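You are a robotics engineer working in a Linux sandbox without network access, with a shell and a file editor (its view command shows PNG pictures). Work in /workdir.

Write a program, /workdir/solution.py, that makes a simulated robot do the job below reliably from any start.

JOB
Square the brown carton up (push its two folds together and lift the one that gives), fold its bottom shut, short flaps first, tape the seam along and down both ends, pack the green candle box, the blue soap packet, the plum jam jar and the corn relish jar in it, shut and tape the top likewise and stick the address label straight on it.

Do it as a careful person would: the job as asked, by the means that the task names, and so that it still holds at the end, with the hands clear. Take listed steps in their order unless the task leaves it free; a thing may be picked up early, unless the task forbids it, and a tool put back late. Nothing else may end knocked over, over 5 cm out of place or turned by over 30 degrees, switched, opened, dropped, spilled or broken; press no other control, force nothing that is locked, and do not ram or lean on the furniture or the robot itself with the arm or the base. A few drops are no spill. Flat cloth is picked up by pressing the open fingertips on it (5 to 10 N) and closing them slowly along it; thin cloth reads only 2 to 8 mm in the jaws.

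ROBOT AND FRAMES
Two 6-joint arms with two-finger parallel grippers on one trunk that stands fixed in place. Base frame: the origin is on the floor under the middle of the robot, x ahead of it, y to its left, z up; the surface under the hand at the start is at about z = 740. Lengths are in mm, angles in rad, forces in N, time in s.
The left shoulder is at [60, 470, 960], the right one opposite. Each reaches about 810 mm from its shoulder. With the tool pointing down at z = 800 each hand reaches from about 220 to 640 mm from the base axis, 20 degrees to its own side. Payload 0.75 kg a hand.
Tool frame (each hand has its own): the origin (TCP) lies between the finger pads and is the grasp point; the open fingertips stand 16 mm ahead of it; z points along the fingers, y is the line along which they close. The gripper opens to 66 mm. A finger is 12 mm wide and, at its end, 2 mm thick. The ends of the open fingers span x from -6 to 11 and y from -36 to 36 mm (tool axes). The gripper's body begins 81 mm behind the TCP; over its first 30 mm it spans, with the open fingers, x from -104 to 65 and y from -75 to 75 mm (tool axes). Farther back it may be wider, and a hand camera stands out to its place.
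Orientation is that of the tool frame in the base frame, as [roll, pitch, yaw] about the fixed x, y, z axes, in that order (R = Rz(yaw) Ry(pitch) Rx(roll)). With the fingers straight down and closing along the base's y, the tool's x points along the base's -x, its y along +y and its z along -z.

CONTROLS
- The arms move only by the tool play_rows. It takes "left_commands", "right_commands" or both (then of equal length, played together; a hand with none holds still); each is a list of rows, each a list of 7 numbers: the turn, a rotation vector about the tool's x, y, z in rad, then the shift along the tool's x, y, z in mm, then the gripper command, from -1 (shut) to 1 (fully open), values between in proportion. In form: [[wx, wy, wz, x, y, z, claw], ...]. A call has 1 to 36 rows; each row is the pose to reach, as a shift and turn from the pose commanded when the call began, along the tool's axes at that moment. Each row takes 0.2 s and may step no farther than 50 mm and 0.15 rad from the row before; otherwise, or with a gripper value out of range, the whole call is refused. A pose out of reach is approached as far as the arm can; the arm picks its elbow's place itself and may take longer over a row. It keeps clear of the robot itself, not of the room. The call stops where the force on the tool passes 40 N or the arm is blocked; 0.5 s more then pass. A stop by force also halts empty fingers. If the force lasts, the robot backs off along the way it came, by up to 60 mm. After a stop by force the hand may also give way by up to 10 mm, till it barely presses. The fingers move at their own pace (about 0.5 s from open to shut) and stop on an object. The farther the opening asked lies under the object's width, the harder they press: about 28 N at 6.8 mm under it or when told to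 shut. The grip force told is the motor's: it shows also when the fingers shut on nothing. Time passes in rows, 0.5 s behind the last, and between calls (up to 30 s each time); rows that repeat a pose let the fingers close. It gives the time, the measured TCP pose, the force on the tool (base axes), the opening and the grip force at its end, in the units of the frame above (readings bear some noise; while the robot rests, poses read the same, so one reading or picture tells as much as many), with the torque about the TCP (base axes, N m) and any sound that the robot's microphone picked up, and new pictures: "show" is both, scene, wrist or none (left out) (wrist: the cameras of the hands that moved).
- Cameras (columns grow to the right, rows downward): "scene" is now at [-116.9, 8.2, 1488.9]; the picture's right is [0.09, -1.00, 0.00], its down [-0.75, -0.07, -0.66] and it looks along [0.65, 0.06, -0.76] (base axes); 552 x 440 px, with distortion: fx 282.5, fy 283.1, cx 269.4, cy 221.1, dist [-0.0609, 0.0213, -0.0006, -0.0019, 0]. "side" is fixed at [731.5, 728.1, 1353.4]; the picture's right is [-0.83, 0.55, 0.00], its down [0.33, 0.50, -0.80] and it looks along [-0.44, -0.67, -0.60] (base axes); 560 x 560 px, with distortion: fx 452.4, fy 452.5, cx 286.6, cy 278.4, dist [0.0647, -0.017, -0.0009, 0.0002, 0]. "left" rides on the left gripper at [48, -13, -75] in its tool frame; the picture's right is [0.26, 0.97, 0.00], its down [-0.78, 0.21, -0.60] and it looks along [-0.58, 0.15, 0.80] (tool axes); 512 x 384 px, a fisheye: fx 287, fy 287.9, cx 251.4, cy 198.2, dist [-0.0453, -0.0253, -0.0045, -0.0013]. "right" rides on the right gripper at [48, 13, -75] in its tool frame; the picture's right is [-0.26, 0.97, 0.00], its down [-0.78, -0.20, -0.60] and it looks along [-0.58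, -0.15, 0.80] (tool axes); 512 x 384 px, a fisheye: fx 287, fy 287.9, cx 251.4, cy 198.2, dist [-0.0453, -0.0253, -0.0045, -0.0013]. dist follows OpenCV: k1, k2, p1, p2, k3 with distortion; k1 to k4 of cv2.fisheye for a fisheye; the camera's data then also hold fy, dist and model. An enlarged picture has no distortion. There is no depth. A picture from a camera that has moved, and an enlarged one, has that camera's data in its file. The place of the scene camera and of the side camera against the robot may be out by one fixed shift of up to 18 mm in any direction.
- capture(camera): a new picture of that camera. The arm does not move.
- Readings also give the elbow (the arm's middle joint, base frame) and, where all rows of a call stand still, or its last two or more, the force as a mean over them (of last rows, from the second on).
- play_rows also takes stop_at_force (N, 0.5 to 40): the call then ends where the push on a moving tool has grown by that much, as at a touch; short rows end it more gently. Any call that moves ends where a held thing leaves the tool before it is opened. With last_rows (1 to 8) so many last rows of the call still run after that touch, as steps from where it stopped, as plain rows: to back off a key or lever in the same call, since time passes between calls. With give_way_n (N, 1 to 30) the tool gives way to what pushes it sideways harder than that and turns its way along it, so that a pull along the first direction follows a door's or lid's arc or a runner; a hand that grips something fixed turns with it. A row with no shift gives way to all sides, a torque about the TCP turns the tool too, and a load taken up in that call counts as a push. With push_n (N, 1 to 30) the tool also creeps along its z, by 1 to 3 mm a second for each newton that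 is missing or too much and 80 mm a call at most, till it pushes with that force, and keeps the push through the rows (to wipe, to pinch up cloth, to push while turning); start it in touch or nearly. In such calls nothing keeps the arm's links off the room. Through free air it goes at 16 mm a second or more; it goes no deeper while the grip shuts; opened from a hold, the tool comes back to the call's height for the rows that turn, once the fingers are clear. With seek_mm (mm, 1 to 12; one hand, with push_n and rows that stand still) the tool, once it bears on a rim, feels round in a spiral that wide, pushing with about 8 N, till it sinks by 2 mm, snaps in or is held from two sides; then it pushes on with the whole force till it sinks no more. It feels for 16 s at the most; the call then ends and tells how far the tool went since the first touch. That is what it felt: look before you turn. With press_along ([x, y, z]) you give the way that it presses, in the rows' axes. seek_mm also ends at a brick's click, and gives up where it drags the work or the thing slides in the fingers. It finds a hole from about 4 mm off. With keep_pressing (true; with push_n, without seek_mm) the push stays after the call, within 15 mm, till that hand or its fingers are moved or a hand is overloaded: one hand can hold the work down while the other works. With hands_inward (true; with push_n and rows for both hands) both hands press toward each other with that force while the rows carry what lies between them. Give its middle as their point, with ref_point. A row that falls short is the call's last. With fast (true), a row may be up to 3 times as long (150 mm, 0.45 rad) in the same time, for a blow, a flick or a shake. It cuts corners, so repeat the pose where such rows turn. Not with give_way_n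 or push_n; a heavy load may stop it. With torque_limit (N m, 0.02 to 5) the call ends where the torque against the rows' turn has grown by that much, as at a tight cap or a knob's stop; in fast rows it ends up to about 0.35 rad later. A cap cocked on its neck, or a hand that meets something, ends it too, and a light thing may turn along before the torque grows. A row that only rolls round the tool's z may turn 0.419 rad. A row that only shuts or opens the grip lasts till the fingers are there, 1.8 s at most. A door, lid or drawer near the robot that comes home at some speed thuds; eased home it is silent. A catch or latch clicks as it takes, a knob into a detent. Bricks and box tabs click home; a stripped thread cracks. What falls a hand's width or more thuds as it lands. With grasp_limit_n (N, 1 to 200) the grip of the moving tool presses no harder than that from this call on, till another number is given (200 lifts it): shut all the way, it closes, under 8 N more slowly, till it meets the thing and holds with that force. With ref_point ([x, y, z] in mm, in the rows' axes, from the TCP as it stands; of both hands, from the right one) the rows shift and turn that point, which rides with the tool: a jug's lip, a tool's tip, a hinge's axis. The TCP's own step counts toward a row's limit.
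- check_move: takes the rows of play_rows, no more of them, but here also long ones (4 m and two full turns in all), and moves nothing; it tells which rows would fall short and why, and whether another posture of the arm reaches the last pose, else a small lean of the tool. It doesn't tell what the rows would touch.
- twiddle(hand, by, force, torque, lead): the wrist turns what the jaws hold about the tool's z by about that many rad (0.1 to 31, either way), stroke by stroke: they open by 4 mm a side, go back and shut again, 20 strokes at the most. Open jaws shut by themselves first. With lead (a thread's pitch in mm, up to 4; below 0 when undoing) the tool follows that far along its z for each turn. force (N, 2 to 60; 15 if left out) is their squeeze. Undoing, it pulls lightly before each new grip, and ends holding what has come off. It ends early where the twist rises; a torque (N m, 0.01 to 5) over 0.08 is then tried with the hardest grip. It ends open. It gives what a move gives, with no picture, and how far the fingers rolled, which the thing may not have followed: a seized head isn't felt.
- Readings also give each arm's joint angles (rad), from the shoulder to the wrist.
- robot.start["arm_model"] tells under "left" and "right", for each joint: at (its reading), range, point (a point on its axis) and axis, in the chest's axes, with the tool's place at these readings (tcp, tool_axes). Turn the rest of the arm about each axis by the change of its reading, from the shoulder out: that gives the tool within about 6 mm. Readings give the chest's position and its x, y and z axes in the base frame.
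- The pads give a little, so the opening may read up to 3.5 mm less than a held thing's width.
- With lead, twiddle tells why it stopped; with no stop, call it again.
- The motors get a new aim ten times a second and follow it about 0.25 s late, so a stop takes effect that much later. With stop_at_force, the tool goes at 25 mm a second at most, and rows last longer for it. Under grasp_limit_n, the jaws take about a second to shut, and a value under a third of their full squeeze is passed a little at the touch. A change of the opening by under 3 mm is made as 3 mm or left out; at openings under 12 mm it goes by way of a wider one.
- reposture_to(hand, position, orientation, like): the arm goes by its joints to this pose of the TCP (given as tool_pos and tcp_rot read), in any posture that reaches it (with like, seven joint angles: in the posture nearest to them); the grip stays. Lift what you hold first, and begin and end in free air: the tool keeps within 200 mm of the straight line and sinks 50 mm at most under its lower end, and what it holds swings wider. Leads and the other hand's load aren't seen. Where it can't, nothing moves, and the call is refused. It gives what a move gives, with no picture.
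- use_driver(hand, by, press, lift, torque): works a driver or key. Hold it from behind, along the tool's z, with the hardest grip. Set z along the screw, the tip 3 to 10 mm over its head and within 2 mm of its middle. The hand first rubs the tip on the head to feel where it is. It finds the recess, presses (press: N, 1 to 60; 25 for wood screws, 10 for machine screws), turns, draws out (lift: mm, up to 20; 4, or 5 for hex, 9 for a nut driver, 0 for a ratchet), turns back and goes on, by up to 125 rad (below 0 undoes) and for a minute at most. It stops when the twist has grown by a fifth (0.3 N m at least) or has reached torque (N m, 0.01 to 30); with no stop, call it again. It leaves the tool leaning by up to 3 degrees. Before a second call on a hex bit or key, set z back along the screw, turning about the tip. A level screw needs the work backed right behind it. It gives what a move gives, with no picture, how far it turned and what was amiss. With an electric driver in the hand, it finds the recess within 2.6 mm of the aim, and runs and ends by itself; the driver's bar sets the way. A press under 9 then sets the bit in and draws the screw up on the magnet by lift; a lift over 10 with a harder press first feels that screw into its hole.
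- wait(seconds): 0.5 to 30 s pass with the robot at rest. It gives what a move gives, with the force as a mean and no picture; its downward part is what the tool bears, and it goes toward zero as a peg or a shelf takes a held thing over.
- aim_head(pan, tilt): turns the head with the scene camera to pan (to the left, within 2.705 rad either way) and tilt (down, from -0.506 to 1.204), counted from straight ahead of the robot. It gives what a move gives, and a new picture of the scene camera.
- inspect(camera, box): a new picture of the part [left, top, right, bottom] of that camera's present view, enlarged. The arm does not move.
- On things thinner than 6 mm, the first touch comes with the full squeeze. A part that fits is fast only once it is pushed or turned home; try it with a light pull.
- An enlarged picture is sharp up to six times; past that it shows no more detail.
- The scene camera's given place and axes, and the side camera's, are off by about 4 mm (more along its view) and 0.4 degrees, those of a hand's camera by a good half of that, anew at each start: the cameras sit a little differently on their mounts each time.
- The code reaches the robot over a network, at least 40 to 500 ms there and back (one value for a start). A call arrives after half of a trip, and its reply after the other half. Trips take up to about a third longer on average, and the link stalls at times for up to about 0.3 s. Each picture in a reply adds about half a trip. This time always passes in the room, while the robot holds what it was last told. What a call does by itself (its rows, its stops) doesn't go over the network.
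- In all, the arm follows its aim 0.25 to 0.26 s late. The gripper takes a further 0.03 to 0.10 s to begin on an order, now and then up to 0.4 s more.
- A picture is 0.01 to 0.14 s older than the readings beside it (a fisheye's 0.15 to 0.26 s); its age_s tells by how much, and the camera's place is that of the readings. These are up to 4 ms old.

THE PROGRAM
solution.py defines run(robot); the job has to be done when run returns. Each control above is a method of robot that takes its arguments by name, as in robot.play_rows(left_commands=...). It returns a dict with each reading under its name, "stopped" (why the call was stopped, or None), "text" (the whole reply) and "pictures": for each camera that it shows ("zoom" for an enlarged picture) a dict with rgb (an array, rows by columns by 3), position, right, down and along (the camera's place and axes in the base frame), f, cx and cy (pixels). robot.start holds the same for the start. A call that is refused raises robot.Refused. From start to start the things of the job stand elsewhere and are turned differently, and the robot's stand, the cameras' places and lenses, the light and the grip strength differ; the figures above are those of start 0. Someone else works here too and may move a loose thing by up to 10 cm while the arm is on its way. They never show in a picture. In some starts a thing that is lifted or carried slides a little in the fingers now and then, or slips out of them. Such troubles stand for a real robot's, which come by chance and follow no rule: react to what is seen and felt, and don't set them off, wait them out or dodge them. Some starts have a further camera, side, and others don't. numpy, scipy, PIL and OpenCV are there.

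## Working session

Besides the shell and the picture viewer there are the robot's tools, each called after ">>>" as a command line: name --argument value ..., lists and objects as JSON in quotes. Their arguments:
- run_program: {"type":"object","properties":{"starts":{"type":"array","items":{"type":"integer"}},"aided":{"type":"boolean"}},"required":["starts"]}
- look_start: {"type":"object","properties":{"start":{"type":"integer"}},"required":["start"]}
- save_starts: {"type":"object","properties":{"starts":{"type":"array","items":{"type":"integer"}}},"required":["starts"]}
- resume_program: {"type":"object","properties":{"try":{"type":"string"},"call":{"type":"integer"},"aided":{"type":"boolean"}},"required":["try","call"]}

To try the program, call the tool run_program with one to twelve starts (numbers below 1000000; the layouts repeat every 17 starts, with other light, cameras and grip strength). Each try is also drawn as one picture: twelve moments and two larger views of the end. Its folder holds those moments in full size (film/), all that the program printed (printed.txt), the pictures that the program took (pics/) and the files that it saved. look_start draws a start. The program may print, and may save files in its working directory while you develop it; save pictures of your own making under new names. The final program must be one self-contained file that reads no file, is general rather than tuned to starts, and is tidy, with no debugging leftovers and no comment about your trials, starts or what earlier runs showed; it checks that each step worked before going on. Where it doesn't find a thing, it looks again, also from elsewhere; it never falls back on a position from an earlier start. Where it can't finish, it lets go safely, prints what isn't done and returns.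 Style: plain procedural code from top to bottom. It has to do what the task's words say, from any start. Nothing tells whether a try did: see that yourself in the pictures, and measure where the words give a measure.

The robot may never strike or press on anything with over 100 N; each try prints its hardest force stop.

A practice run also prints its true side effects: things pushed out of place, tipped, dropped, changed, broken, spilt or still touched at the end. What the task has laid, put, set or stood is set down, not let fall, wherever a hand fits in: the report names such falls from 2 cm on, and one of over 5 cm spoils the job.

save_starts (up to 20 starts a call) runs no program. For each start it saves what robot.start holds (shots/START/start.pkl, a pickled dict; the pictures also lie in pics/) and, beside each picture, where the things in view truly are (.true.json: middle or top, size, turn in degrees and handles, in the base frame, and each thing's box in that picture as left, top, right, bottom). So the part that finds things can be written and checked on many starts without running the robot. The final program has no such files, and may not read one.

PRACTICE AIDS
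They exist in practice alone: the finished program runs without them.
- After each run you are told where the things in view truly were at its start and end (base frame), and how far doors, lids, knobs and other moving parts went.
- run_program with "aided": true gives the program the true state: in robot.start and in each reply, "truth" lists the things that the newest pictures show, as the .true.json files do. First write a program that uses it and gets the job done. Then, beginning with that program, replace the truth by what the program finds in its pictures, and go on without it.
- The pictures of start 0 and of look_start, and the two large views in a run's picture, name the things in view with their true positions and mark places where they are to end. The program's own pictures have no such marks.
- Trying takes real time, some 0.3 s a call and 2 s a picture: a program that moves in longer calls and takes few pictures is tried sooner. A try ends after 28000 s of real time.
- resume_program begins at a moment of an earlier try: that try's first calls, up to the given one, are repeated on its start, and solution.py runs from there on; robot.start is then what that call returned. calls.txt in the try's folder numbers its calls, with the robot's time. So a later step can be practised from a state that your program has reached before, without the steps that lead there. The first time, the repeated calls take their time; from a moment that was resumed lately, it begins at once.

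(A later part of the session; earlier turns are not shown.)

>>> run_program --starts '[89,90,96,102,103,104,105,107,109,112,116,118]' --aided true

```text
start 89: the program ran to its end; ended at 1291 s after 624 calls; force stops 0; side effects: none; picture: runs/106_start89/film.png
truly, at the start (base frame, mm): brown carton middle [339.0, 39.0, 742.0], turned -77.0 degrees; green candle box middle [309.0, 364.0, 760.0], turned -99.0 degrees; brown carton inside top [296.0, 29.0, 828.0], turned -77.0 degrees; blue soap packet middle [314.0, 245.0, 755.0], turned 4.0 degrees; plum jam jar middle [228.0, 348.0, 773.0], turned 45.0 degrees; corn relish jar middle [223.0, 235.0, 773.0], turned -61.0 degrees; address label middle [408.0, -361.0, 815.0], turned -88.0 degrees; red tape gun middle [451.0, 422.0, 769.0], turned -97.0 degrees; brown carton back bottom flap middle [286.0, -148.0, 752.0], turned to 0.0 degrees (shut 90.0, open 0.0); brown carton front bottom flap middle [248.0, 17.0, 742.0], turned to 0.0 degrees (shut 90.0, open 0.0); brown carton back wall middle [378.0, -127.0, 752.0], turned to 178.0 degrees (shut 90.0, open 0.0); brown carton left bottom flap middle [244.0, 53.0, 749.0], turned to 0.0 degrees (shut 90.0, open 0.0); brown carton left wall middle [331.0, 73.0, 749.0], turned to 2.0 degrees (shut 90.0, open 0.0); brown carton back top flap middle [469.0, -105.0, 752.0], turned to 0.0 degrees (shut 90.0, open 0.0); brown carton front top flap middle [431.0, 60.0, 742.0], turned to 0.0 degrees (shut 90.0, open 0.0); brown carton left top flap middle [419.0, 93.0, 749.0], turned to 0.0 degrees (shut 90.0, open 0.0)
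truly, at the end (base frame, mm): brown carton middle [324.0, 74.0, 792.0], turned 44.0 degrees; green candle box middle [450.0, 2.0, 767.0], turned 45.0 degrees; brown carton inside top [384.0, 12.0, 748.0], turned 44.0 degrees; blue soap packet middle [455.0, -3.0, 802.0], turned -136.0 degrees; plum jam jar middle [422.0, 77.0, 781.0], turned -91.0 degrees; corn relish jar middle [369.0, 29.0, 777.0], turned -17.0 degrees; address label middle [422.0, -16.0, 845.0], turned -45.0 degrees; red tape gun middle [452.0, 423.0, 769.0], turned -95.0 degrees; label feeder middle [434.0, -360.0, 777.0], turned -88.0 degrees
truly, parts that move: brown carton back bottom flap turns from 90 (shut) to 0 (open) degrees: 0 at the start, -11.6 to 90.4 on the way, 90 at the end; brown carton front bottom flap turns from 90 (shut) to 0 (open) degrees: 0 at the start, -1.4 to 90.5 on the way, 90 at the end; brown carton back wall turns from 90 (shut) to 0 (open) degrees: 178 at the start, 45 to 178 on the way, 89.3 at the end; brown carton left bottom flap turns from 90 (shut) to 0 (open) degrees: 0 at the start, 0 to 168.6 on the way, 89.7 at the end; brown carton left wall turns from 90 (shut) to 0 (open) degrees: 2 at the start, 2 to 135 on the way, 90.7 at the end; brown carton back top flap turns from 90 (shut) to 0 (open) degrees: 0 at the start, -82.5 to 90.3 on the way, 90.2 at the end; brown carton front top flap turns from 90 (shut) to 0 (open) degrees: 0 at the start, -84.7 to 90.3 on the way, 90.1 at the end; brown carton left top flap turns from 90 (shut) to 0 (open) degrees: 0 at the start, 0 to 161.4 on the way, 90 at the end
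done 1288.9

start 90: the program ran to its end; ended at 948 s after 442 calls; force stops 1, the hardest at 40 N; side effects: none; picture: runs/106_start90/film.png
truly, at the start (base frame, mm): brown carton middle [315.0, 105.0, 742.0], turned -90.0 degrees; green candle box middle [301.0, 426.0, 760.0], turned 119.0 degrees; brown carton inside top [270.0, 105.0, 828.0], turned -90.0 degrees; blue soap packet middle [302.0, 311.0, 755.0], turned -111.0 degrees; plum jam jar middle [205.0, 405.0, 773.0], turned -90.0 degrees; corn relish jar middle [205.0, 305.0, 773.0], turned -90.0 degrees; address label middle [395.0, -300.0, 815.0], turned -90.0 degrees; label feeder middle [421.0, -300.0, 777.0], turned -90.0 degrees; red tape gun middle [450.0, 406.0, 769.0], turned -82.0 degrees; brown carton left wall middle [315.0, 140.0, 749.0], turned to 2.0 degrees (shut 90.0, open 0.0); brown carton left top flap middle [405.0, 140.0, 749.0], turned to 0.0 degrees (shut 90.0, open 0.0); brown carton left bottom flap middle [225.0, 140.0, 749.0], turned to 0.0 degrees (shut 90.0, open 0.0)
truly, at the end (base frame, mm): brown carton middle [440.0, 126.0, 876.0], turned -177.0 degrees; green candle box middle [301.0, 426.0, 760.0], turned 119.0 degrees; brown carton inside top [445.0, 39.0, 921.0], turned -177.0 degrees; blue soap packet middle [302.0, 311.0, 755.0], turned -111.0 degrees; plum jam jar middle [205.0, 405.0, 773.0], turned -90.0 degrees; corn relish jar middle [205.0, 305.0, 773.0], turned -90.0 degrees; address label middle [392.0, -308.0, 815.0], turned -86.0 degrees; red tape gun middle [453.0, 414.0, 769.0], turned -89.0 degrees; label feeder middle [418.0, -306.0, 777.0], turned -86.0 degrees
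truly, parts that move: brown carton left wall turns from 90 (shut) to 0 (open) degrees: 2 at the start, 2 to 135 on the way, 90.1 at the end; brown carton left top flap turns from 90 (shut) to 0 (open) degrees: 0 at the start, 0 to 1.4 on the way, 1.4 at the end; brown carton left bottom flap turns from 90 (shut) to 0 (open) degrees: 0 at the start, 0 to 172 on the way, 91.3 at the end; brown carton front top flap turns from 90 (shut) to 0 (open) degrees: 0 at the start, -4.1 to 9.1 on the way, -0.8 at the end; brown carton front bottom flap turns from 90 (shut) to 0 (open) degrees: 0 at the start, -1 to 90.6 on the way, 90.4 at the end; brown carton back wall turns from 90 (shut) to 0 (open) degrees: 178 at the start, 45 to 178 on the way, 89.9 at the end; brown carton back bottom flap turns from 90 (shut) to 0 (open) degrees: 0 at the start, -11.4 to 90.6 on the way, 90.2 at the end; brown carton right wall turns from 90 (shut) to 0 (open) degrees: 2 at the start, 2 to 135 on the way, 90.1 at the end
turn_top_up: stopped in row 3 (left hand): the force on the tool passed its limit at 40 N (the readings are from after the stop); the commanded pose is now the measured one
turn_for_taping: the front flap is not between the fingers
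turn_for_taping: the front flap is not between the fingers
turn_for_taping: the front flap is not between the fingers
turn_for_taping: the front flap is not between the fingers
TROUBLE in turn_for_taping2 given up []

start 96: the program ran to its end; ended at 1105 s after 641 calls; force stops 0; side effects: none; picture: runs/106_start96/film.png
truly, at the start (base frame, mm): brown carton middle [322.0, 52.0, 742.0], turned -80.0 degrees; green candle box middle [359.0, 437.0, 760.0], turned -92.0 degrees; brown carton inside top [278.0, 45.0, 828.0], turned -80.0 degrees; blue soap packet middle [363.0, 340.0, 755.0], turned -1.0 degrees; plum jam jar middle [282.0, 440.0, 773.0], turned -179.0 degrees; corn relish jar middle [273.0, 312.0, 773.0], turned -25.0 degrees; address label middle [407.0, -308.0, 815.0], turned -123.0 degrees; brown carton left wall middle [316.0, 87.0, 749.0], turned to 2.0 degrees (shut 90.0, open 0.0); brown carton front top flap middle [414.0, 68.0, 742.0], turned to 0.0 degrees (shut 90.0, open 0.0); brown carton left top flap middle [405.0, 102.0, 749.0], turned to 0.0 degrees (shut 90.0, open 0.0); red tape gun middle [517.0, 445.0, 769.0], turned -100.0 degrees; brown carton back wall middle [351.0, -115.0, 752.0], turned to 178.0 degrees (shut 90.0, open 0.0); brown carton back top flap middle [443.0, -99.0, 752.0], turned to 0.0 degrees (shut 90.0, open 0.0); brown carton front bottom flap middle [229.0, 37.0, 742.0], turned to 0.0 degrees (shut 90.0, open 0.0); brown carton left bottom flap middle [227.0, 72.0, 749.0], turned to 0.0 degrees (shut 90.0, open 0.0); brown carton back bottom flap middle [258.0, -131.0, 752.0], turned to 0.0 degrees (shut 90.0, open 0.0)
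truly, at the end (base frame, mm): brown carton middle [312.0, 84.0, 792.0], turned 42.0 degrees; green candle box middle [430.0, 2.0, 767.0], turned 42.0 degrees; brown carton inside top [370.0, 20.0, 748.0], turned 42.0 degrees; blue soap packet middle [429.0, -2.0, 802.0], turned 43.0 degrees; plum jam jar middle [405.0, 82.0, 781.0], turned 102.0 degrees; corn relish jar middle [349.0, 33.0, 777.0], turned 16.0 degrees; address label middle [402.0, -6.0, 845.0], turned -47.0 degrees; label feeder middle [429.0, -322.0, 777.0], turned -123.0 degrees; red tape gun middle [520.0, 449.0, 769.0], turned -99.0 degrees
truly, parts that move: brown carton left wall turns from 90 (shut) to 0 (open) degrees: 2 at the start, 2 to 135 on the way, 89.8 at the end; brown carton front top flap turns from 90 (shut) to 0 (open) degrees: 0 at the start, -84.5 to 90.3 on the way, 90.1 at the end; brown carton left top flap turns from 90 (shut) to 0 (open) degrees: 0 at the start, 0 to 160.4 on the way, 90 at the end; brown carton back wall turns from 90 (shut) to 0 (open) degrees: 178 at the start, 45 to 178 on the way, 90.2 at the end; brown carton back top flap turns from 90 (shut) to 0 (open) degrees: 0 at the start, -80.6 to 90.3 on the way, 90.2 at the end; brown carton front bottom flap turns from 90 (shut) to 0 (open) degrees: 0 at the start, -1 to 90.8 on the way, 90 at the end; brown carton left bottom flap turns from 90 (shut) to 0 (open) degrees: 0 at the start, 0 to 172 on the way, 89.7 at the end; brown carton back bottom flap turns from 90 (shut) to 0 (open) degrees: 0 at the start, -13.7 to 90.7 on the way, 90 at the end
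done 1103.9

start 102: the program ran to its end; ended at 1159 s after 656 calls; force stops 0; side effects: none; picture: runs/106_start102/film.png
truly, at the start (base frame, mm): brown carton middle [330.0, 102.0, 742.0], turned -85.0 degrees; green candle box middle [404.0, 404.0, 760.0], turned -83.0 degrees; brown carton inside top [286.0, 98.0, 828.0], turned -85.0 degrees; blue soap packet middle [418.0, 279.0, 755.0], turned 7.0 degrees; plum jam jar middle [293.0, 464.0, 773.0], turned -162.0 degrees; corn relish jar middle [319.0, 370.0, 773.0], turned -106.0 degrees; address label middle [419.0, -360.0, 815.0], turned -74.0 degrees; brown carton back wall middle [345.0, -67.0, 752.0], turned to 178.0 degrees (shut 90.0, open 0.0); brown carton back top flap middle [439.0, -58.0, 752.0], turned to 0.0 degrees (shut 90.0, open 0.0); brown carton back bottom flap middle [252.0, -75.0, 752.0], turned to 0.0 degrees (shut 90.0, open 0.0); brown carton front top flap middle [423.0, 111.0, 742.0], turned to 0.0 degrees (shut 90.0, open 0.0); brown carton left wall middle [327.0, 137.0, 749.0], turned to 2.0 degrees (shut 90.0, open 0.0); brown carton front bottom flap middle [237.0, 94.0, 742.0], turned to 0.0 degrees (shut 90.0, open 0.0); brown carton left top flap middle [416.0, 146.0, 749.0], turned to 0.0 degrees (shut 90.0, open 0.0); brown carton left bottom flap middle [237.0, 129.0, 749.0], turned to 0.0 degrees (shut 90.0, open 0.0); red tape gun middle [596.0, 426.0, 769.0], turned -77.0 degrees
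truly, at the end (base frame, mm): brown carton middle [304.0, 82.0, 792.0], turned 42.0 degrees; green candle box middle [421.0, 3.0, 767.0], turned 42.0 degrees; brown carton inside top [362.0, 17.0, 748.0], turned 42.0 degrees; blue soap packet middle [424.0, -1.0, 802.0], turned 41.0 degrees; plum jam jar middle [396.0, 77.0, 781.0], turned 179.0 degrees; corn relish jar middle [342.0, 31.0, 777.0], turned -94.0 degrees; address label middle [388.0, -13.0, 845.0], turned -49.0 degrees; label feeder middle [444.0, -353.0, 777.0], turned -74.0 degrees
truly, parts that move: brown carton back wall turns from 90 (shut) to 0 (open) degrees: 178 at the start, 45 to 178 on the way, 90.8 at the end; brown carton back top flap turns from 90 (shut) to 0 (open) degrees: 0 at the start, -80.4 to 90.3 on the way, 90.2 at the end; brown carton back bottom flap turns from 90 (shut) to 0 (open) degrees: 0 at the start, -12.8 to 90.3 on the way, 90 at the end; brown carton front top flap turns from 90 (shut) to 0 (open) degrees: 0 at the start, -87.3 to 90.3 on the way, 90.1 at the end; brown carton left wall turns from 90 (shut) to 0 (open) degrees: 2 at the start, 2 to 135 on the way, 89.2 at the end; brown carton front bottom flap turns from 90 (shut) to 0 (open) degrees: 0 at the start, -0.9 to 90.5 on the way, 90 at the end; brown carton left top flap turns from 90 (shut) to 0 (open) degrees: 0 at the start, 0 to 160.2 on the way, 90 at the end; brown carton left bottom flap turns from 90 (shut) to 0 (open) degrees: 0 at the start, 0 to 172 on the way, 89.7 at the end
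done 1158.0

start 103: the program ran to its end; ended at 1223 s after 625 calls; force stops 1, the hardest at 51 N; side effects: none; picture: runs/106_start103/film.png
truly, at the start (base frame, mm): brown carton middle [415.0, 105.0, 742.0], turned -90.0 degrees; green candle box middle [333.0, 484.0, 760.0], turned -99.0 degrees; brown carton inside top [370.0, 105.0, 828.0], turned -90.0 degrees; blue soap packet middle [410.0, 298.0, 755.0], turned -4.0 degrees; plum jam jar middle [335.0, 375.0, 773.0], turned 77.0 degrees; corn relish jar middle [324.0, 295.0, 773.0], turned -175.0 degrees; address label middle [495.0, -300.0, 815.0], turned -90.0 degrees; brown carton back bottom flap middle [321.0, -65.0, 752.0], turned to 0.0 degrees (shut 90.0, open 0.0); brown carton back wall middle [415.0, -65.0, 752.0], turned to 178.0 degrees (shut 90.0, open 0.0); brown carton front bottom flap middle [321.0, 105.0, 742.0], turned to 0.0 degrees (shut 90.0, open 0.0); brown carton left bottom flap middle [325.0, 140.0, 749.0], turned to 0.0 degrees (shut 90.0, open 0.0); brown carton left wall middle [415.0, 140.0, 749.0], turned to 2.0 degrees (shut 90.0, open 0.0); brown carton back top flap middle [509.0, -65.0, 752.0], turned to 0.0 degrees (shut 90.0, open 0.0); brown carton front top flap middle [509.0, 105.0, 742.0], turned to 0.0 degrees (shut 90.0, open 0.0); brown carton left top flap middle [505.0, 140.0, 749.0], turned to 0.0 degrees (shut 90.0, open 0.0); red tape gun middle [550.0, 406.0, 769.0], turned -82.0 degrees
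truly, at the end (base frame, mm): brown carton middle [315.0, 84.0, 792.0], turned 39.0 degrees; green candle box middle [427.0, -3.0, 767.0], turned 45.0 degrees; brown carton inside top [370.0, 17.0, 748.0], turned 39.0 degrees; blue soap packet middle [433.0, -11.0, 802.0], turned 38.0 degrees; plum jam jar middle [404.0, 73.0, 781.0], turned -124.0 degrees; corn relish jar middle [352.0, 37.0, 777.0], turned -166.0 degrees; address label middle [401.0, -14.0, 845.0], turned -50.0 degrees; red tape gun middle [544.0, 407.0, 769.0], turned -81.0 degrees; label feeder middle [521.0, -300.0, 777.0], turned -90.0 degrees
truly, parts that move: brown carton back bottom flap turns from 90 (shut) to 0 (open) degrees: 0 at the start, -13.1 to 90.8 on the way, 90 at the end; brown carton back wall turns from 90 (shut) to 0 (open) degrees: 178 at the start, 45 to 178 on the way, 90.5 at the end; brown carton front bottom flap turns from 90 (shut) to 0 (open) degrees: 0 at the start, -3.2 to 90.7 on the way, 90 at the end; brown carton left bottom flap turns from 90 (shut) to 0 (open) degrees: 0 at the start, 0 to 171.4 on the way, 89.7 at the end; brown carton left wall turns from 90 (shut) to 0 (open) degrees: 2 at the start, 2 to 135 on the way, 89.5 at the end; brown carton back top flap turns from 90 (shut) to 0 (open) degrees: 0 at the start, -81 to 90.3 on the way, 90.2 at the end; brown carton front top flap turns from 90 (shut) to 0 (open) degrees: 0 at the start, -86 to 90.3 on the way, 90.1 at the end; brown carton left top flap turns from 90 (shut) to 0 (open) degrees: 0 at the start, 0 to 162.4 on the way, 90 at the end
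fold_bottom_short_flaps: stopped in row 1 (right hand): the force on the tool passed its limit at 51 N (the readings are from after the stop); the commanded pose is now the measured one
done 1220.7

start 104: the program ran to its end; ended at 1220 s after 622 calls; force stops 0; side effects: none; picture: runs/106_start104/film.png
truly, at the start (base frame, mm): brown carton middle [426.0, 11.0, 742.0], turned -86.0 degrees; green candle box middle [463.0, 357.0, 760.0], turned -48.0 degrees; brown carton inside top [382.0, 7.0, 828.0], turned -86.0 degrees; blue soap packet middle [468.0, 209.0, 755.0], turned 14.0 degrees; plum jam jar middle [332.0, 316.0, 773.0], turned -75.0 degrees; corn relish jar middle [377.0, 233.0, 773.0], turned -95.0 degrees; address label middle [472.0, -403.0, 815.0], turned -129.0 degrees; brown carton back bottom flap middle [345.0, -166.0, 752.0], turned to 0.0 degrees (shut 90.0, open 0.0); brown carton front bottom flap middle [332.0, 4.0, 742.0], turned to 0.0 degrees (shut 90.0, open 0.0); brown carton left bottom flap middle [334.0, 39.0, 749.0], turned to 0.0 degrees (shut 90.0, open 0.0); brown carton left wall middle [423.0, 46.0, 749.0], turned to 2.0 degrees (shut 90.0, open 0.0); brown carton right bottom flap middle [351.0, -201.0, 745.0], turned to -0.0 degrees (shut 90.0, open 0.0); brown carton back wall middle [439.0, -159.0, 752.0], turned to 178.0 degrees (shut 90.0, open 0.0); brown carton left top flap middle [513.0, 52.0, 749.0], turned to 0.0 degrees (shut 90.0, open 0.0); brown carton right wall middle [441.0, -194.0, 745.0], turned to 2.0 degrees (shut 90.0, open 0.0); red tape gun middle [609.0, 350.0, 769.0], turned -82.0 degrees
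truly, at the end (base frame, mm): brown carton middle [316.0, 83.0, 792.0], turned 44.0 degrees; green candle box middle [434.0, 6.0, 767.0], turned 48.0 degrees; brown carton inside top [376.0, 21.0, 748.0], turned 44.0 degrees; blue soap packet middle [443.0, -1.0, 802.0], turned -136.0 degrees; plum jam jar middle [412.0, 81.0, 781.0], turned -87.0 degrees; corn relish jar middle [358.0, 32.0, 777.0], turned -81.0 degrees; address label middle [415.0, -4.0, 845.0], turned -46.0 degrees; label feeder middle [493.0, -419.0, 777.0], turned -129.0 degrees
truly, parts that move: brown carton back bottom flap turns from 90 (shut) to 0 (open) degrees: 0 at the start, -14.1 to 90.4 on the way, 90 at the end; brown carton front bottom flap turns from 90 (shut) to 0 (open) degrees: 0 at the start, -0.7 to 90.6 on the way, 90 at the end; brown carton left bottom flap turns from 90 (shut) to 0 (open) degrees: 0 at the start, 0 to 171.2 on the way, 89.7 at the end; brown carton left wall turns from 90 (shut) to 0 (open) degrees: 2 at the start, 2 to 135 on the way, 89.5 at the end; brown carton right bottom flap turns from 90 (shut) to 0 (open) degrees: -0 at the start, -0 to 172 on the way, 89.7 at the end; brown carton back wall turns from 90 (shut) to 0 (open) degrees: 178 at the start, 45 to 178 on the way, 90.5 at the end; brown carton left top flap turns from 90 (shut) to 0 (open) degrees: 0 at the start, 0 to 162.3 on the way, 89.9 at the end; brown carton right wall turns from 90 (shut) to 0 (open) degrees: 2 at the start, 2 to 135 on the way, 89.5 at the end
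done 1218.0

start 105: the program ran to its end; ended at 1155 s after 622 calls; force stops 0; side effects: none; picture: runs/106_start105/film.png
truly, at the start (base frame, mm): brown carton middle [415.0, 5.0, 742.0], turned -90.0 degrees; green candle box middle [415.0, 325.0, 760.0], turned 98.0 degrees; brown carton inside top [370.0, 5.0, 828.0], turned -90.0 degrees; blue soap packet middle [410.0, 198.0, 755.0], turned -4.0 degrees; plum jam jar middle [311.0, 368.0, 773.0], turned 159.0 degrees; corn relish jar middle [305.0, 205.0, 773.0], turned -90.0 degrees; address label middle [495.0, -400.0, 815.0], turned -90.0 degrees; brown carton back bottom flap middle [321.0, -165.0, 752.0], turned to 0.0 degrees (shut 90.0, open 0.0); red tape gun middle [550.0, 306.0, 769.0], turned -82.0 degrees; brown carton back wall middle [415.0, -165.0, 752.0], turned to 178.0 degrees (shut 90.0, open 0.0); brown carton right bottom flap middle [325.0, -200.0, 745.0], turned to -0.0 degrees (shut 90.0, open 0.0); brown carton front bottom flap middle [321.0, 5.0, 742.0], turned to 0.0 degrees (shut 90.0, open 0.0); brown carton right wall middle [415.0, -200.0, 745.0], turned to 2.0 degrees (shut 90.0, open 0.0); brown carton left bottom flap middle [325.0, 40.0, 749.0], turned to 0.0 degrees (shut 90.0, open 0.0); brown carton left wall middle [415.0, 40.0, 749.0], turned to 2.0 degrees (shut 90.0, open 0.0); brown carton back top flap middle [509.0, -165.0, 752.0], turned to 0.0 degrees (shut 90.0, open 0.0)
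truly, at the end (base frame, mm): brown carton middle [311.0, 80.0, 792.0], turned 47.0 degrees; green candle box middle [437.0, 14.0, 767.0], turned 45.0 degrees; brown carton inside top [374.0, 21.0, 748.0], turned 47.0 degrees; blue soap packet middle [442.0, 7.0, 802.0], turned -132.0 degrees; plum jam jar middle [405.0, 86.0, 781.0], turned 117.0 degrees; corn relish jar middle [357.0, 33.0, 777.0], turned -72.0 degrees; address label middle [403.0, -8.0, 845.0], turned -42.0 degrees; label feeder middle [521.0, -400.0, 777.0], turned -90.0 degrees
truly, parts that move: brown carton back bottom flap turns from 90 (shut) to 0 (open) degrees: 0 at the start, -14.3 to 90.4 on the way, 90 at the end; brown carton back wall turns from 90 (shut) to 0 (open) degrees: 178 at the start, 45 to 178 on the way, 89.9 at the end; brown carton right bottom flap turns from 90 (shut) to 0 (open) degrees: -0 at the start, -0 to 172 on the way, 89.7 at the end; brown carton front bottom flap turns from 90 (shut) to 0 (open) degrees: 0 at the start, -0.6 to 90.4 on the way, 90 at the end; brown carton right wall turns from 90 (shut) to 0 (open) degrees: 2 at the start, 2 to 135 on the way, 90.1 at the end; brown carton left bottom flap turns from 90 (shut) to 0 (open) degrees: 0 at the start, 0 to 170.5 on the way, 89.7 at the end; brown carton left wall turns from 90 (shut) to 0 (open) degrees: 2 at the start, 2 to 135 on the way, 90.1 at the end; brown carton back top flap turns from 90 (shut) to 0 (open) degrees: 0 at the start, -78.2 to 90.3 on the way, 90.2 at the end
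done 1153.5

start 107: the program ran to its end; ended at 268 s after 179 calls; force stops 0; side effects: none; picture: runs/106_start107/film.png
truly, at the start (base frame, mm): brown carton middle [315.0, 105.0, 742.0], turned -90.0 degrees; green candle box middle [301.0, 426.0, 760.0], turned 119.0 degrees; brown carton inside top [270.0, 105.0, 828.0], turned -90.0 degrees; blue soap packet middle [302.0, 311.0, 755.0], turned -111.0 degrees; plum jam jar middle [205.0, 405.0, 773.0], turned -90.0 degrees; corn relish jar middle [205.0, 305.0, 773.0], turned -90.0 degrees; address label middle [395.0, -300.0, 815.0], turned -90.0 degrees; label feeder middle [421.0, -300.0, 777.0], turned -90.0 degrees; red tape gun middle [450.0, 406.0, 769.0], turned -82.0 degrees; brown carton left top flap middle [405.0, 140.0, 749.0], turned to 0.0 degrees (shut 90.0, open 0.0); brown carton left wall middle [315.0, 140.0, 749.0], turned to 2.0 degrees (shut 90.0, open 0.0)
truly, at the end (base frame, mm): brown carton middle [431.0, -217.0, 805.0], turned -93.0 degrees; green candle box middle [301.0, 426.0, 760.0], turned 119.0 degrees; brown carton inside top [389.0, -169.0, 878.0], turned -93.0 degrees; blue soap packet middle [302.0, 311.0, 755.0], turned -111.0 degrees; plum jam jar middle [205.0, 405.0, 773.0], turned -90.0 degrees; corn relish jar middle [205.0, 305.0, 773.0], turned -90.0 degrees; address label middle [395.0, -300.0, 815.0], turned -90.0 degrees; brown carton right bottom flap middle [338.0, -263.0, 937.0], turned to 0.0 degrees (shut 90.0, open 0.0); brown carton right wall middle [428.0, -267.0, 938.0], turned to 96.0 degrees (shut 90.0, open 0.0); brown carton right top flap middle [518.0, -272.0, 937.0], turned to 0.0 degrees (shut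 90.0, open 0.0); red tape gun middle [453.0, 425.0, 769.0], turned -90.0 degrees; label feeder middle [421.0, -300.0, 777.0], turned -90.0 degrees; brown carton front bottom flap middle [337.0, -212.0, 805.0], turned to 1.2 degrees (shut 90.0, open 0.0)
truly, parts that move: brown carton left top flap turns from 90 (shut) to 0 (open) degrees: 0 at the start, 0 to 0.1 on the way, 0.1 at the end; brown carton left wall turns from 90 (shut) to 0 (open) degrees: 2 at the start, 2 to 135 on the way, 96 at the end; brown carton front top flap turns from 90 (shut) to 0 (open) degrees: 0 at the start, 0 to 0.2 on the way, 0.2 at the end; brown carton left bottom flap turns from 90 (shut) to 0 (open) degrees: 0 at the start, 0 to 0 on the way, 0 at the end; brown carton front bottom flap turns from 90 (shut) to 0 (open) degrees: 0 at the start, 0 to 1.2 on the way, 1.2 at the end; brown carton back bottom flap turns from 90 (shut) to 0 (open) degrees: 0 at the start, 0 to 0 on the way, 0 at the end; brown carton back wall turns from 90 (shut) to 0 (open) degrees: 178 at the start, 45 to 178 on the way, 84 at the end; brown carton right bottom flap turns from 90 (shut) to 0 (open) degrees: -0 at the start, -0 to -0 on the way, 0 at the end
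open_carton: the carton is not to be seen
open_carton: the carton is not to be seen
open_carton: the carton is not to be seen
open_carton: the carton is not to be seen
TROUBLE in open_carton given up []

start 109: the program ran to its end; ended at 1097 s after 577 calls; force stops 0; side effects: none; picture: runs/106_start109/film.png
truly, at the start (base frame, mm): brown carton middle [403.0, 64.0, 742.0], turned -90.0 degrees; green candle box middle [413.0, 453.0, 760.0], turned -109.0 degrees; brown carton inside top [358.0, 64.0, 828.0], turned -90.0 degrees; blue soap packet middle [441.0, 319.0, 755.0], turned -40.0 degrees; plum jam jar middle [288.0, 420.0, 773.0], turned -90.0 degrees; corn relish jar middle [305.0, 323.0, 773.0], turned -60.0 degrees; address label middle [471.0, -297.0, 815.0], turned -98.0 degrees; brown carton front bottom flap middle [309.0, 65.0, 742.0], turned to 0.0 degrees (shut 90.0, open 0.0); brown carton left bottom flap middle [313.0, 100.0, 749.0], turned to 0.0 degrees (shut 90.0, open 0.0); brown carton back bottom flap middle [307.0, -105.0, 752.0], turned to 0.0 degrees (shut 90.0, open 0.0); brown carton left wall middle [403.0, 99.0, 749.0], turned to 2.0 degrees (shut 90.0, open 0.0); brown carton back wall middle [401.0, -106.0, 752.0], turned to 178.0 degrees (shut 90.0, open 0.0); brown carton left top flap middle [493.0, 98.0, 749.0], turned to 0.0 degrees (shut 90.0, open 0.0); brown carton front top flap middle [496.0, 63.0, 742.0], turned to 0.0 degrees (shut 90.0, open 0.0); brown carton back top flap middle [495.0, -107.0, 752.0], turned to 0.0 degrees (shut 90.0, open 0.0); red tape gun middle [586.0, 428.0, 769.0], turned -95.0 degrees
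truly, at the end (base frame, mm): brown carton middle [321.0, 84.0, 792.0], turned 41.0 degrees; green candle box middle [435.0, -2.0, 767.0], turned 42.0 degrees; brown carton inside top [378.0, 19.0, 748.0], turned 41.0 degrees; blue soap packet middle [443.0, -2.0, 802.0], turned -138.0 degrees; plum jam jar middle [413.0, 77.0, 781.0], turned -170.0 degrees; corn relish jar middle [357.0, 35.0, 777.0], turned -18.0 degrees; address label middle [412.0, -12.0, 845.0], turned -49.0 degrees; label feeder middle [497.0, -300.0, 777.0], turned -98.0 degrees; red tape gun middle [586.0, 432.0, 769.0], turned -94.0 degrees
truly, parts that move: brown carton front bottom flap turns from 90 (shut) to 0 (open) degrees: 0 at the start, -0.9 to 90.6 on the way, 90 at the end; brown carton left bottom flap turns from 90 (shut) to 0 (open) degrees: 0 at the start, 0 to 172 on the way, 89.7 at the end; brown carton back bottom flap turns from 90 (shut) to 0 (open) degrees: 0 at the start, -16.9 to 90.5 on the way, 90 at the end; brown carton left wall turns from 90 (shut) to 0 (open) degrees: 2 at the start, 2 to 135 on the way, 89.4 at the end; brown carton back wall turns from 90 (shut) to 0 (open) degrees: 178 at the start, 45 to 178 on the way, 90.6 at the end; brown carton left top flap turns from 90 (shut) to 0 (open) degrees: 0 at the start, 0 to 162 on the way, 90 at the end; brown carton front top flap turns from 90 (shut) to 0 (open) degrees: 0 at the start, -84.5 to 90.3 on the way, 90.1 at the end; brown carton back top flap turns from 90 (shut) to 0 (open) degrees: 0 at the start, -84.5 to 90.3 on the way, 90.2 at the end
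done 1096.1

start 112: the program ran to its end; ended at 1147 s after 660 calls; force stops 0; side effects: none; picture: runs/106_start112/film.png
truly, at the start (base frame, mm): green candle box middle [422.0, 253.0, 760.0], turned -20.0 degrees; brown carton inside top [413.0, -55.0, 828.0], turned -93.0 degrees; blue soap packet middle [459.0, 398.0, 755.0], turned 127.0 degrees; plum jam jar middle [347.0, 357.0, 773.0], turned 126.0 degrees; corn relish jar middle [340.0, 148.0, 773.0], turned -83.0 degrees; address label middle [463.0, -422.0, 815.0], turned -121.0 degrees; brown carton back bottom flap middle [356.0, -222.0, 752.0], turned to 0.0 degrees (shut 90.0, open 0.0); brown carton front bottom flap middle [364.0, -53.0, 742.0], turned to 0.0 degrees (shut 90.0, open 0.0); brown carton left bottom flap middle [369.0, -18.0, 749.0], turned to 0.0 degrees (shut 90.0, open 0.0); brown carton right bottom flap middle [359.0, -258.0, 745.0], turned to -0.0 degrees (shut 90.0, open 0.0); brown carton back wall middle [450.0, -226.0, 752.0], turned to 178.0 degrees (shut 90.0, open 0.0); brown carton left wall middle [459.0, -22.0, 749.0], turned to 2.0 degrees (shut 90.0, open 0.0); brown carton right wall middle [449.0, -262.0, 745.0], turned to 2.0 degrees (shut 90.0, open 0.0); brown carton back top flap middle [544.0, -230.0, 752.0], turned to 0.0 degrees (shut 90.0, open 0.0); brown carton front top flap middle [551.0, -61.0, 742.0], turned to 0.0 degrees (shut 90.0, open 0.0); brown carton left top flap middle [549.0, -25.0, 749.0], turned to 0.0 degrees (shut 90.0, open 0.0)
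truly, at the end (base frame, mm): brown carton middle [346.0, 76.0, 792.0], turned 44.0 degrees; green candle box middle [471.0, 4.0, 767.0], turned 47.0 degrees; brown carton inside top [406.0, 14.0, 748.0], turned 44.0 degrees; blue soap packet middle [479.0, -1.0, 802.0], turned 44.0 degrees; plum jam jar middle [439.0, 71.0, 781.0], turned 109.0 degrees; corn relish jar middle [398.0, 19.0, 777.0], turned -128.0 degrees; address label middle [443.0, -14.0, 845.0], turned -45.0 degrees; label feeder middle [485.0, -435.0, 777.0], turned -121.0 degrees
truly, parts that move: brown carton back bottom flap turns from 90 (shut) to 0 (open) degrees: 0 at the start, -13.2 to 90.3 on the way, 90 at the end; brown carton front bottom flap turns from 90 (shut) to 0 (open) degrees: 0 at the start, -0.8 to 90.4 on the way, 90 at the end; brown carton left bottom flap turns from 90 (shut) to 0 (open) degrees: 0 at the start, 0 to 168 on the way, 89.7 at the end; brown carton right bottom flap turns from 90 (shut) to 0 (open) degrees: -0 at the start, -0 to 172 on the way, 89.7 at the end; brown carton back wall turns from 90 (shut) to 0 (open) degrees: 178 at the start, 45 to 178 on the way, 91.2 at the end; brown carton left wall turns from 90 (shut) to 0 (open) degrees: 2 at the start, 2 to 135 on the way, 88.8 at the end; brown carton right wall turns from 90 (shut) to 0 (open) degrees: 2 at the start, 2 to 135 on the way, 88.8 at the end; brown carton back top flap turns from 90 (shut) to 0 (open) degrees: 0 at the start, -81.6 to 90.3 on the way, 90.2 at the end
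done 1146.8

start 116: the program ran to its end; ended at 1317 s after 671 calls; force stops 0; side effects: none; picture: runs/106_start116/film.png
truly, at the start (base frame, mm): brown carton middle [348.0, -29.0, 742.0], turned -78.0 degrees; green candle box middle [390.0, 375.0, 760.0], turned 84.0 degrees; brown carton inside top [305.0, -39.0, 828.0], turned -78.0 degrees; blue soap packet middle [288.0, 239.0, 755.0], turned 179.0 degrees; plum jam jar middle [315.0, 392.0, 773.0], turned -75.0 degrees; corn relish jar middle [335.0, 171.0, 773.0], turned -80.0 degrees; address label middle [536.0, -420.0, 815.0], turned -112.0 degrees; brown carton back wall middle [385.0, -195.0, 752.0], turned to 178.0 degrees (shut 90.0, open 0.0); brown carton left wall middle [341.0, 5.0, 749.0], turned to 2.0 degrees (shut 90.0, open 0.0); brown carton front bottom flap middle [257.0, -50.0, 742.0], turned to 0.0 degrees (shut 90.0, open 0.0); brown carton left bottom flap middle [253.0, -15.0, 749.0], turned to 0.0 degrees (shut 90.0, open 0.0); brown carton back bottom flap middle [293.0, -216.0, 752.0], turned to 0.0 degrees (shut 90.0, open 0.0); brown carton front top flap middle [440.0, -9.0, 742.0], turned to 0.0 degrees (shut 90.0, open 0.0); brown carton left top flap middle [428.0, 24.0, 749.0], turned to 0.0 degrees (shut 90.0, open 0.0); brown carton back top flap middle [476.0, -175.0, 752.0], turned to 0.0 degrees (shut 90.0, open 0.0); red tape gun middle [574.0, 343.0, 769.0], turned -61.0 degrees
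truly, at the end (base frame, mm): brown carton middle [321.0, 78.0, 792.0], turned 40.0 degrees; green candle box middle [438.0, -7.0, 767.0], turned 38.0 degrees; brown carton inside top [376.0, 11.0, 748.0], turned 40.0 degrees; blue soap packet middle [440.0, -14.0, 802.0], turned 38.0 degrees; plum jam jar middle [418.0, 68.0, 781.0], turned -95.0 degrees; corn relish jar middle [365.0, 25.0, 777.0], turned -40.0 degrees; address label middle [410.0, -19.0, 845.0], turned -50.0 degrees; label feeder middle [561.0, -430.0, 777.0], turned -112.0 degrees
truly, parts that move: brown carton back wall turns from 90 (shut) to 0 (open) degrees: 178 at the start, 45 to 178 on the way, 92.1 at the end; brown carton left wall turns from 90 (shut) to 0 (open) degrees: 2 at the start, 2 to 135 on the way, 87.9 at the end; brown carton front bottom flap turns from 90 (shut) to 0 (open) degrees: 0 at the start, -0.8 to 90.4 on the way, 90 at the end; brown carton left bottom flap turns from 90 (shut) to 0 (open) degrees: 0 at the start, 0 to 172 on the way, 89.7 at the end; brown carton back bottom flap turns from 90 (shut) to 0 (open) degrees: 0 at the start, -19.7 to 90.3 on the way, 90 at the end; brown carton front top flap turns from 90 (shut) to 0 (open) degrees: 0 at the start, -83.5 to 90.3 on the way, 90.1 at the end; brown carton left top flap turns from 90 (shut) to 0 (open) degrees: 0 at the start, -0.1 to 160.2 on the way, 89.9 at the end; brown carton back top flap turns from 90 (shut) to 0 (open) degrees: 0 at the start, -79.7 to 90.3 on the way, 90.2 at the end
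open_carton: the flap is not between the fingers
done 1314.9

start 118: the program ran to its end; ended at 1074 s after 583 calls; force stops 0; side effects: none; picture: runs/106_start118/film.png
truly, at the start (base frame, mm): brown carton middle [359.0, 124.0, 742.0], turned -88.0 degrees; green candle box middle [450.0, 439.0, 760.0], turned -88.0 degrees; brown carton inside top [315.0, 122.0, 828.0], turned -88.0 degrees; blue soap packet middle [396.0, 326.0, 755.0], turned 16.0 degrees; plum jam jar middle [299.0, 486.0, 773.0], turned -104.0 degrees; corn relish jar middle [288.0, 373.0, 773.0], turned 111.0 degrees; address label middle [448.0, -246.0, 815.0], turned -77.0 degrees; brown carton back bottom flap middle [272.0, -49.0, 752.0], turned to 0.0 degrees (shut 90.0, open 0.0); brown carton front bottom flap middle [266.0, 121.0, 742.0], turned to 0.0 degrees (shut 90.0, open 0.0); brown carton back wall middle [365.0, -46.0, 752.0], turned to 178.0 degrees (shut 90.0, open 0.0); brown carton left bottom flap middle [268.0, 156.0, 749.0], turned to 0.0 degrees (shut 90.0, open 0.0); brown carton left wall middle [358.0, 159.0, 749.0], turned to 2.0 degrees (shut 90.0, open 0.0); brown carton back top flap middle [459.0, -42.0, 752.0], turned to 0.0 degrees (shut 90.0, open 0.0); brown carton front top flap middle [453.0, 127.0, 742.0], turned to 0.0 degrees (shut 90.0, open 0.0); brown carton left top flap middle [448.0, 162.0, 749.0], turned to 0.0 degrees (shut 90.0, open 0.0); red tape gun middle [585.0, 490.0, 769.0], turned -95.0 degrees
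truly, at the end (base frame, mm): brown carton middle [299.0, 92.0, 792.0], turned 42.0 degrees; green candle box middle [417.0, 2.0, 766.0], turned 42.0 degrees; brown carton inside top [358.0, 27.0, 748.0], turned 42.0 degrees; blue soap packet middle [420.0, 7.0, 802.0], turned 42.0 degrees; plum jam jar middle [392.0, 87.0, 781.0], turned -123.0 degrees; corn relish jar middle [339.0, 42.0, 777.0], turned 122.0 degrees; address label middle [386.0, -1.0, 845.0], turned -45.0 degrees; red tape gun middle [585.0, 492.0, 769.0], turned -95.0 degrees
truly, parts that move: brown carton back bottom flap turns from 90 (shut) to 0 (open) degrees: 0 at the start, -13.9 to 90.4 on the way, 90 at the end; brown carton front bottom flap turns from 90 (shut) to 0 (open) degrees: 0 at the start, -0.9 to 90.6 on the way, 90 at the end; brown carton back wall turns from 90 (shut) to 0 (open) degrees: 178 at the start, 45 to 178 on the way, 90 at the end; brown carton left bottom flap turns from 90 (shut) to 0 (open) degrees: 0 at the start, 0 to 172 on the way, 89.7 at the end; brown carton left wall turns from 90 (shut) to 0 (open) degrees: 2 at the start, 2 to 135 on the way, 90 at the end; brown carton back top flap turns from 90 (shut) to 0 (open) degrees: 0 at the start, -84 to 90.3 on the way, 90.2 at the end; brown carton front top flap turns from 90 (shut) to 0 (open) degrees: 0 at the start, -85.8 to 90.3 on the way, 90.1 at the end; brown carton left top flap turns from 90 (shut) to 0 (open) degrees: 0 at the start, 0 to 163.5 on the way, 90 at the end
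done 1072.7
```

```bash
cd /workdir && ls && wc -l core.py model.py sight.py look1.py work1.py work2.py work3.py work4.py work5.py && cat work5.py
```

```text
core.py
dev.py
dry.py
dry_more.py
fallback_101.py
final.py
final_solution.py
lib2.py
look1.py
mk.py
model.py
old
pics
runs
shots
sight.py
solution.py
stages.txt
start0
tmp
vis.py
work1.py
work2.py
work3.py
work4.py
work5.py
   557 core.py
    58 model.py
   253 sight.py
   245 look1.py
   454 work1.py
   311 work2.py
   214 work3.py
   125 work4.py
   121 work5.py
  2338 total


# ------------------------------------------------------------ the whole job

def set_down():
    """Put what the left hand holds back where it was taken."""
    if not WORLD['held'] or gap('left') < 12:
        return
    name, keys = WORLD['held']
    if name in GOODS:
        nudge('left', max(0, keys[1][0][2] + 200 - aim('left')[0][2]) * Z)
        travel('left', choose('left', [keys[:2]])[1], 0)
        move('left', shifted(keys[1], Z, 0), step=12)
        let_go(keys[1][2])
    else:
        (a, b, c), (u, n) = where(pose('left')[0] + pose('left')[1] @ WORLD['hold'][0]), box_axes()
        nudge('left', (c < 3 and abs(a) > 110) * np.sign(a) * max(0, 150 - abs(a)) * u)
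        nudge('left', (a > 130) * max(0, 130 - b) * n)
        nudge('left', max(0, 50 - c) * Z)
        put_gun_back()
    set_thing(name, [*WORLD['things'][name][0][:2], WORLD['things'][name][1]])


def give_up_load():
    """What cannot be put back is lowered until something bears it."""
    if WORLD['held']:
        name, WORLD['held'], ARM['left']['load'] = WORLD['held'][0], None, None
        set_thing(name, [*WORLD['things'][name][0][:2], WORLD['things'][name][1]])
        if gap('left') > 12:
            feel({'left': -Z}, 400, 5)


def back_off(hand):
    if aim(hand)[2] == 0 and gap(hand) > 1:
        jaws(hand, min(OPEN, gap(hand) + 25))
    withdraw(hand, 30, step=10)
    nudge(hand, 50 * Z, step=15)


def stand_back():
    """After a mishap, stop pressing, let go and take the hands clear, as far as that can be done."""
    ease(*HANDS)
    for act, *arguments in ((back_off, 'right'), *[(set_down,)] * 3, (give_up_load,), (back_off, 'left'),
                            (park, 'right'), (park, 'left')):
        try:
            act(*arguments)
        except Trouble as trouble:
            print(trouble)


def look_again():
    """Find the carton, in any of the states that a mishap may have left it in, and the loose things."""
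    yaws = range(-45, 46, 15)
    set_box(**likeliest(zoom(WORLD['blocks']['carton'][0], 400), [{}, *WORLD['doubts']], yaws))
    look_at_carton(yaws, reach=200)
    look_at_goods()


def attempt(step, *arguments):
    """Each step can be begun again from what the cameras show."""
    WORLD['doubts'] = []
    for mishaps in range(4):
        try:
            if mishaps and 'station' in WORLD:
                look_again()
            return step(*arguments)
        except (Trouble, LINK['robot'].Refused) as trouble:
            print(f'{step.__name__}: {trouble}'); log_trouble(trouble)
            stand_back()
    raise Trouble('given up')


def seal():
    """Shut the long flaps and tape them, unless that is done; tape over what is left bare."""
    if WORLD['taped'] != WORLD['box']['state']:
        if WORLD['box']['folds'][0] < 0:
            shut_top()
        else:
            fold_long_flaps()
        tape_seam()
    for passes in range(3):
        bare = bare_places()
        if not bare.any():
            return look_at_goods()
        if bare.mean() > 0.6:
            WORLD['taped'] = None
        if passes == 2 or not WORLD['taped']:
            raise Trouble('the tape does not cover the seam and both ends')
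        look_at_goods()
        hold_taped_seam()
        tape_seam()


def turn_top_up():
    if WORLD['box']['state'] == 'standing':
        clear_goods()
        if yaw_of(WORLD['box']['u']) > 39:
            turn_back()
        turn_over()


JOB = {'finding the things': [(survey,), (calibrate,)],
       'squaring the carton up': [(open_carton,)],
       'shutting and taping the bottom': [(fold_bottom_short_flaps,), (turn_for_taping,), (seal,)],
       'turning the carton over': [(turn_top_up,), (turn_for_taping,), (spread_flaps,)],
       **{f'packing the {name}': [(pack, name)] for name in PLACES},
       'shutting and taping the top': [(seal,)],
       'sticking the label on': [(lay_label,), (press_label,)]}


def run(robot):
    connect(robot)
    WORLD.update(blocks={}, things={}, held=None, taped=None)
    for done, steps in enumerate(JOB.values()):
        try:
            for step in steps:
                attempt(*step)
        except Trouble:
            print('Not done:', ', '.join(list(JOB)[done:]))
            return
    print('The carton is packed, taped and labelled.')
```

```bash
cd /workdir && cat tmp/lg.sh; ls runs/106_start90 | head; grep -n "=====" runs/106_start90/log.txt | head -80
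```

```text
#!/bin/bash
# lg.sh RUN START [FROM_STAGE] [WIDTH]
f=$(ls -d /workdir/runs/$(printf %03d $1)_start$2*|head -1)/log.txt
sed -n "/===== ${3:-survey}/,\$p" $f | grep -v option | sed 's/np.float64//g; s/array//g; s/  */ /g; s/\[ /[/g; s/ [a-z][a-z]f=-\?0\b//g; s/z=\[740.0, 74[34].0\]//' | cut -c1-${4:-170}
calls.txt
film
film.png
forces.pkl
log.txt
pics
printed.txt
solution.py
state.pkl
truth.pkl
1:[0 0.0] ===== survey
11:[8 4.5] ===== calibrate
32:[49 110.0] ===== open_carton
36:[49 110.0] ===== free_carton()
62:[84 161.7] ===== square_up()
83:[136 242.0] ===== stand_up()
95:[162 292.3] ===== fold_bottom_short_flaps
111:[197 380.0] ===== turn_for_taping
116:[209 400.7] ===== seal
117:[209 400.7] ===== fold_long_flaps()
126:[223 433.0] ===== bring_gun()
127:[223 433.0] ===== take_gun()
134:[240 477.3] ===== tape_near_end()
146:[252 499.2] ===== tape_along()
170:[276 534.0] ===== tape_far_end()
193:[301 595.4] ===== put_gun_back()
205:[319 644.2] ===== turn_top_up
206:[319 644.2] ===== turn_back()
211:[327 664.5] ===== turn_over()
233:[358 736.5] ===== turn_over()
248:[379 788.7] ===== turn_for_taping2
```

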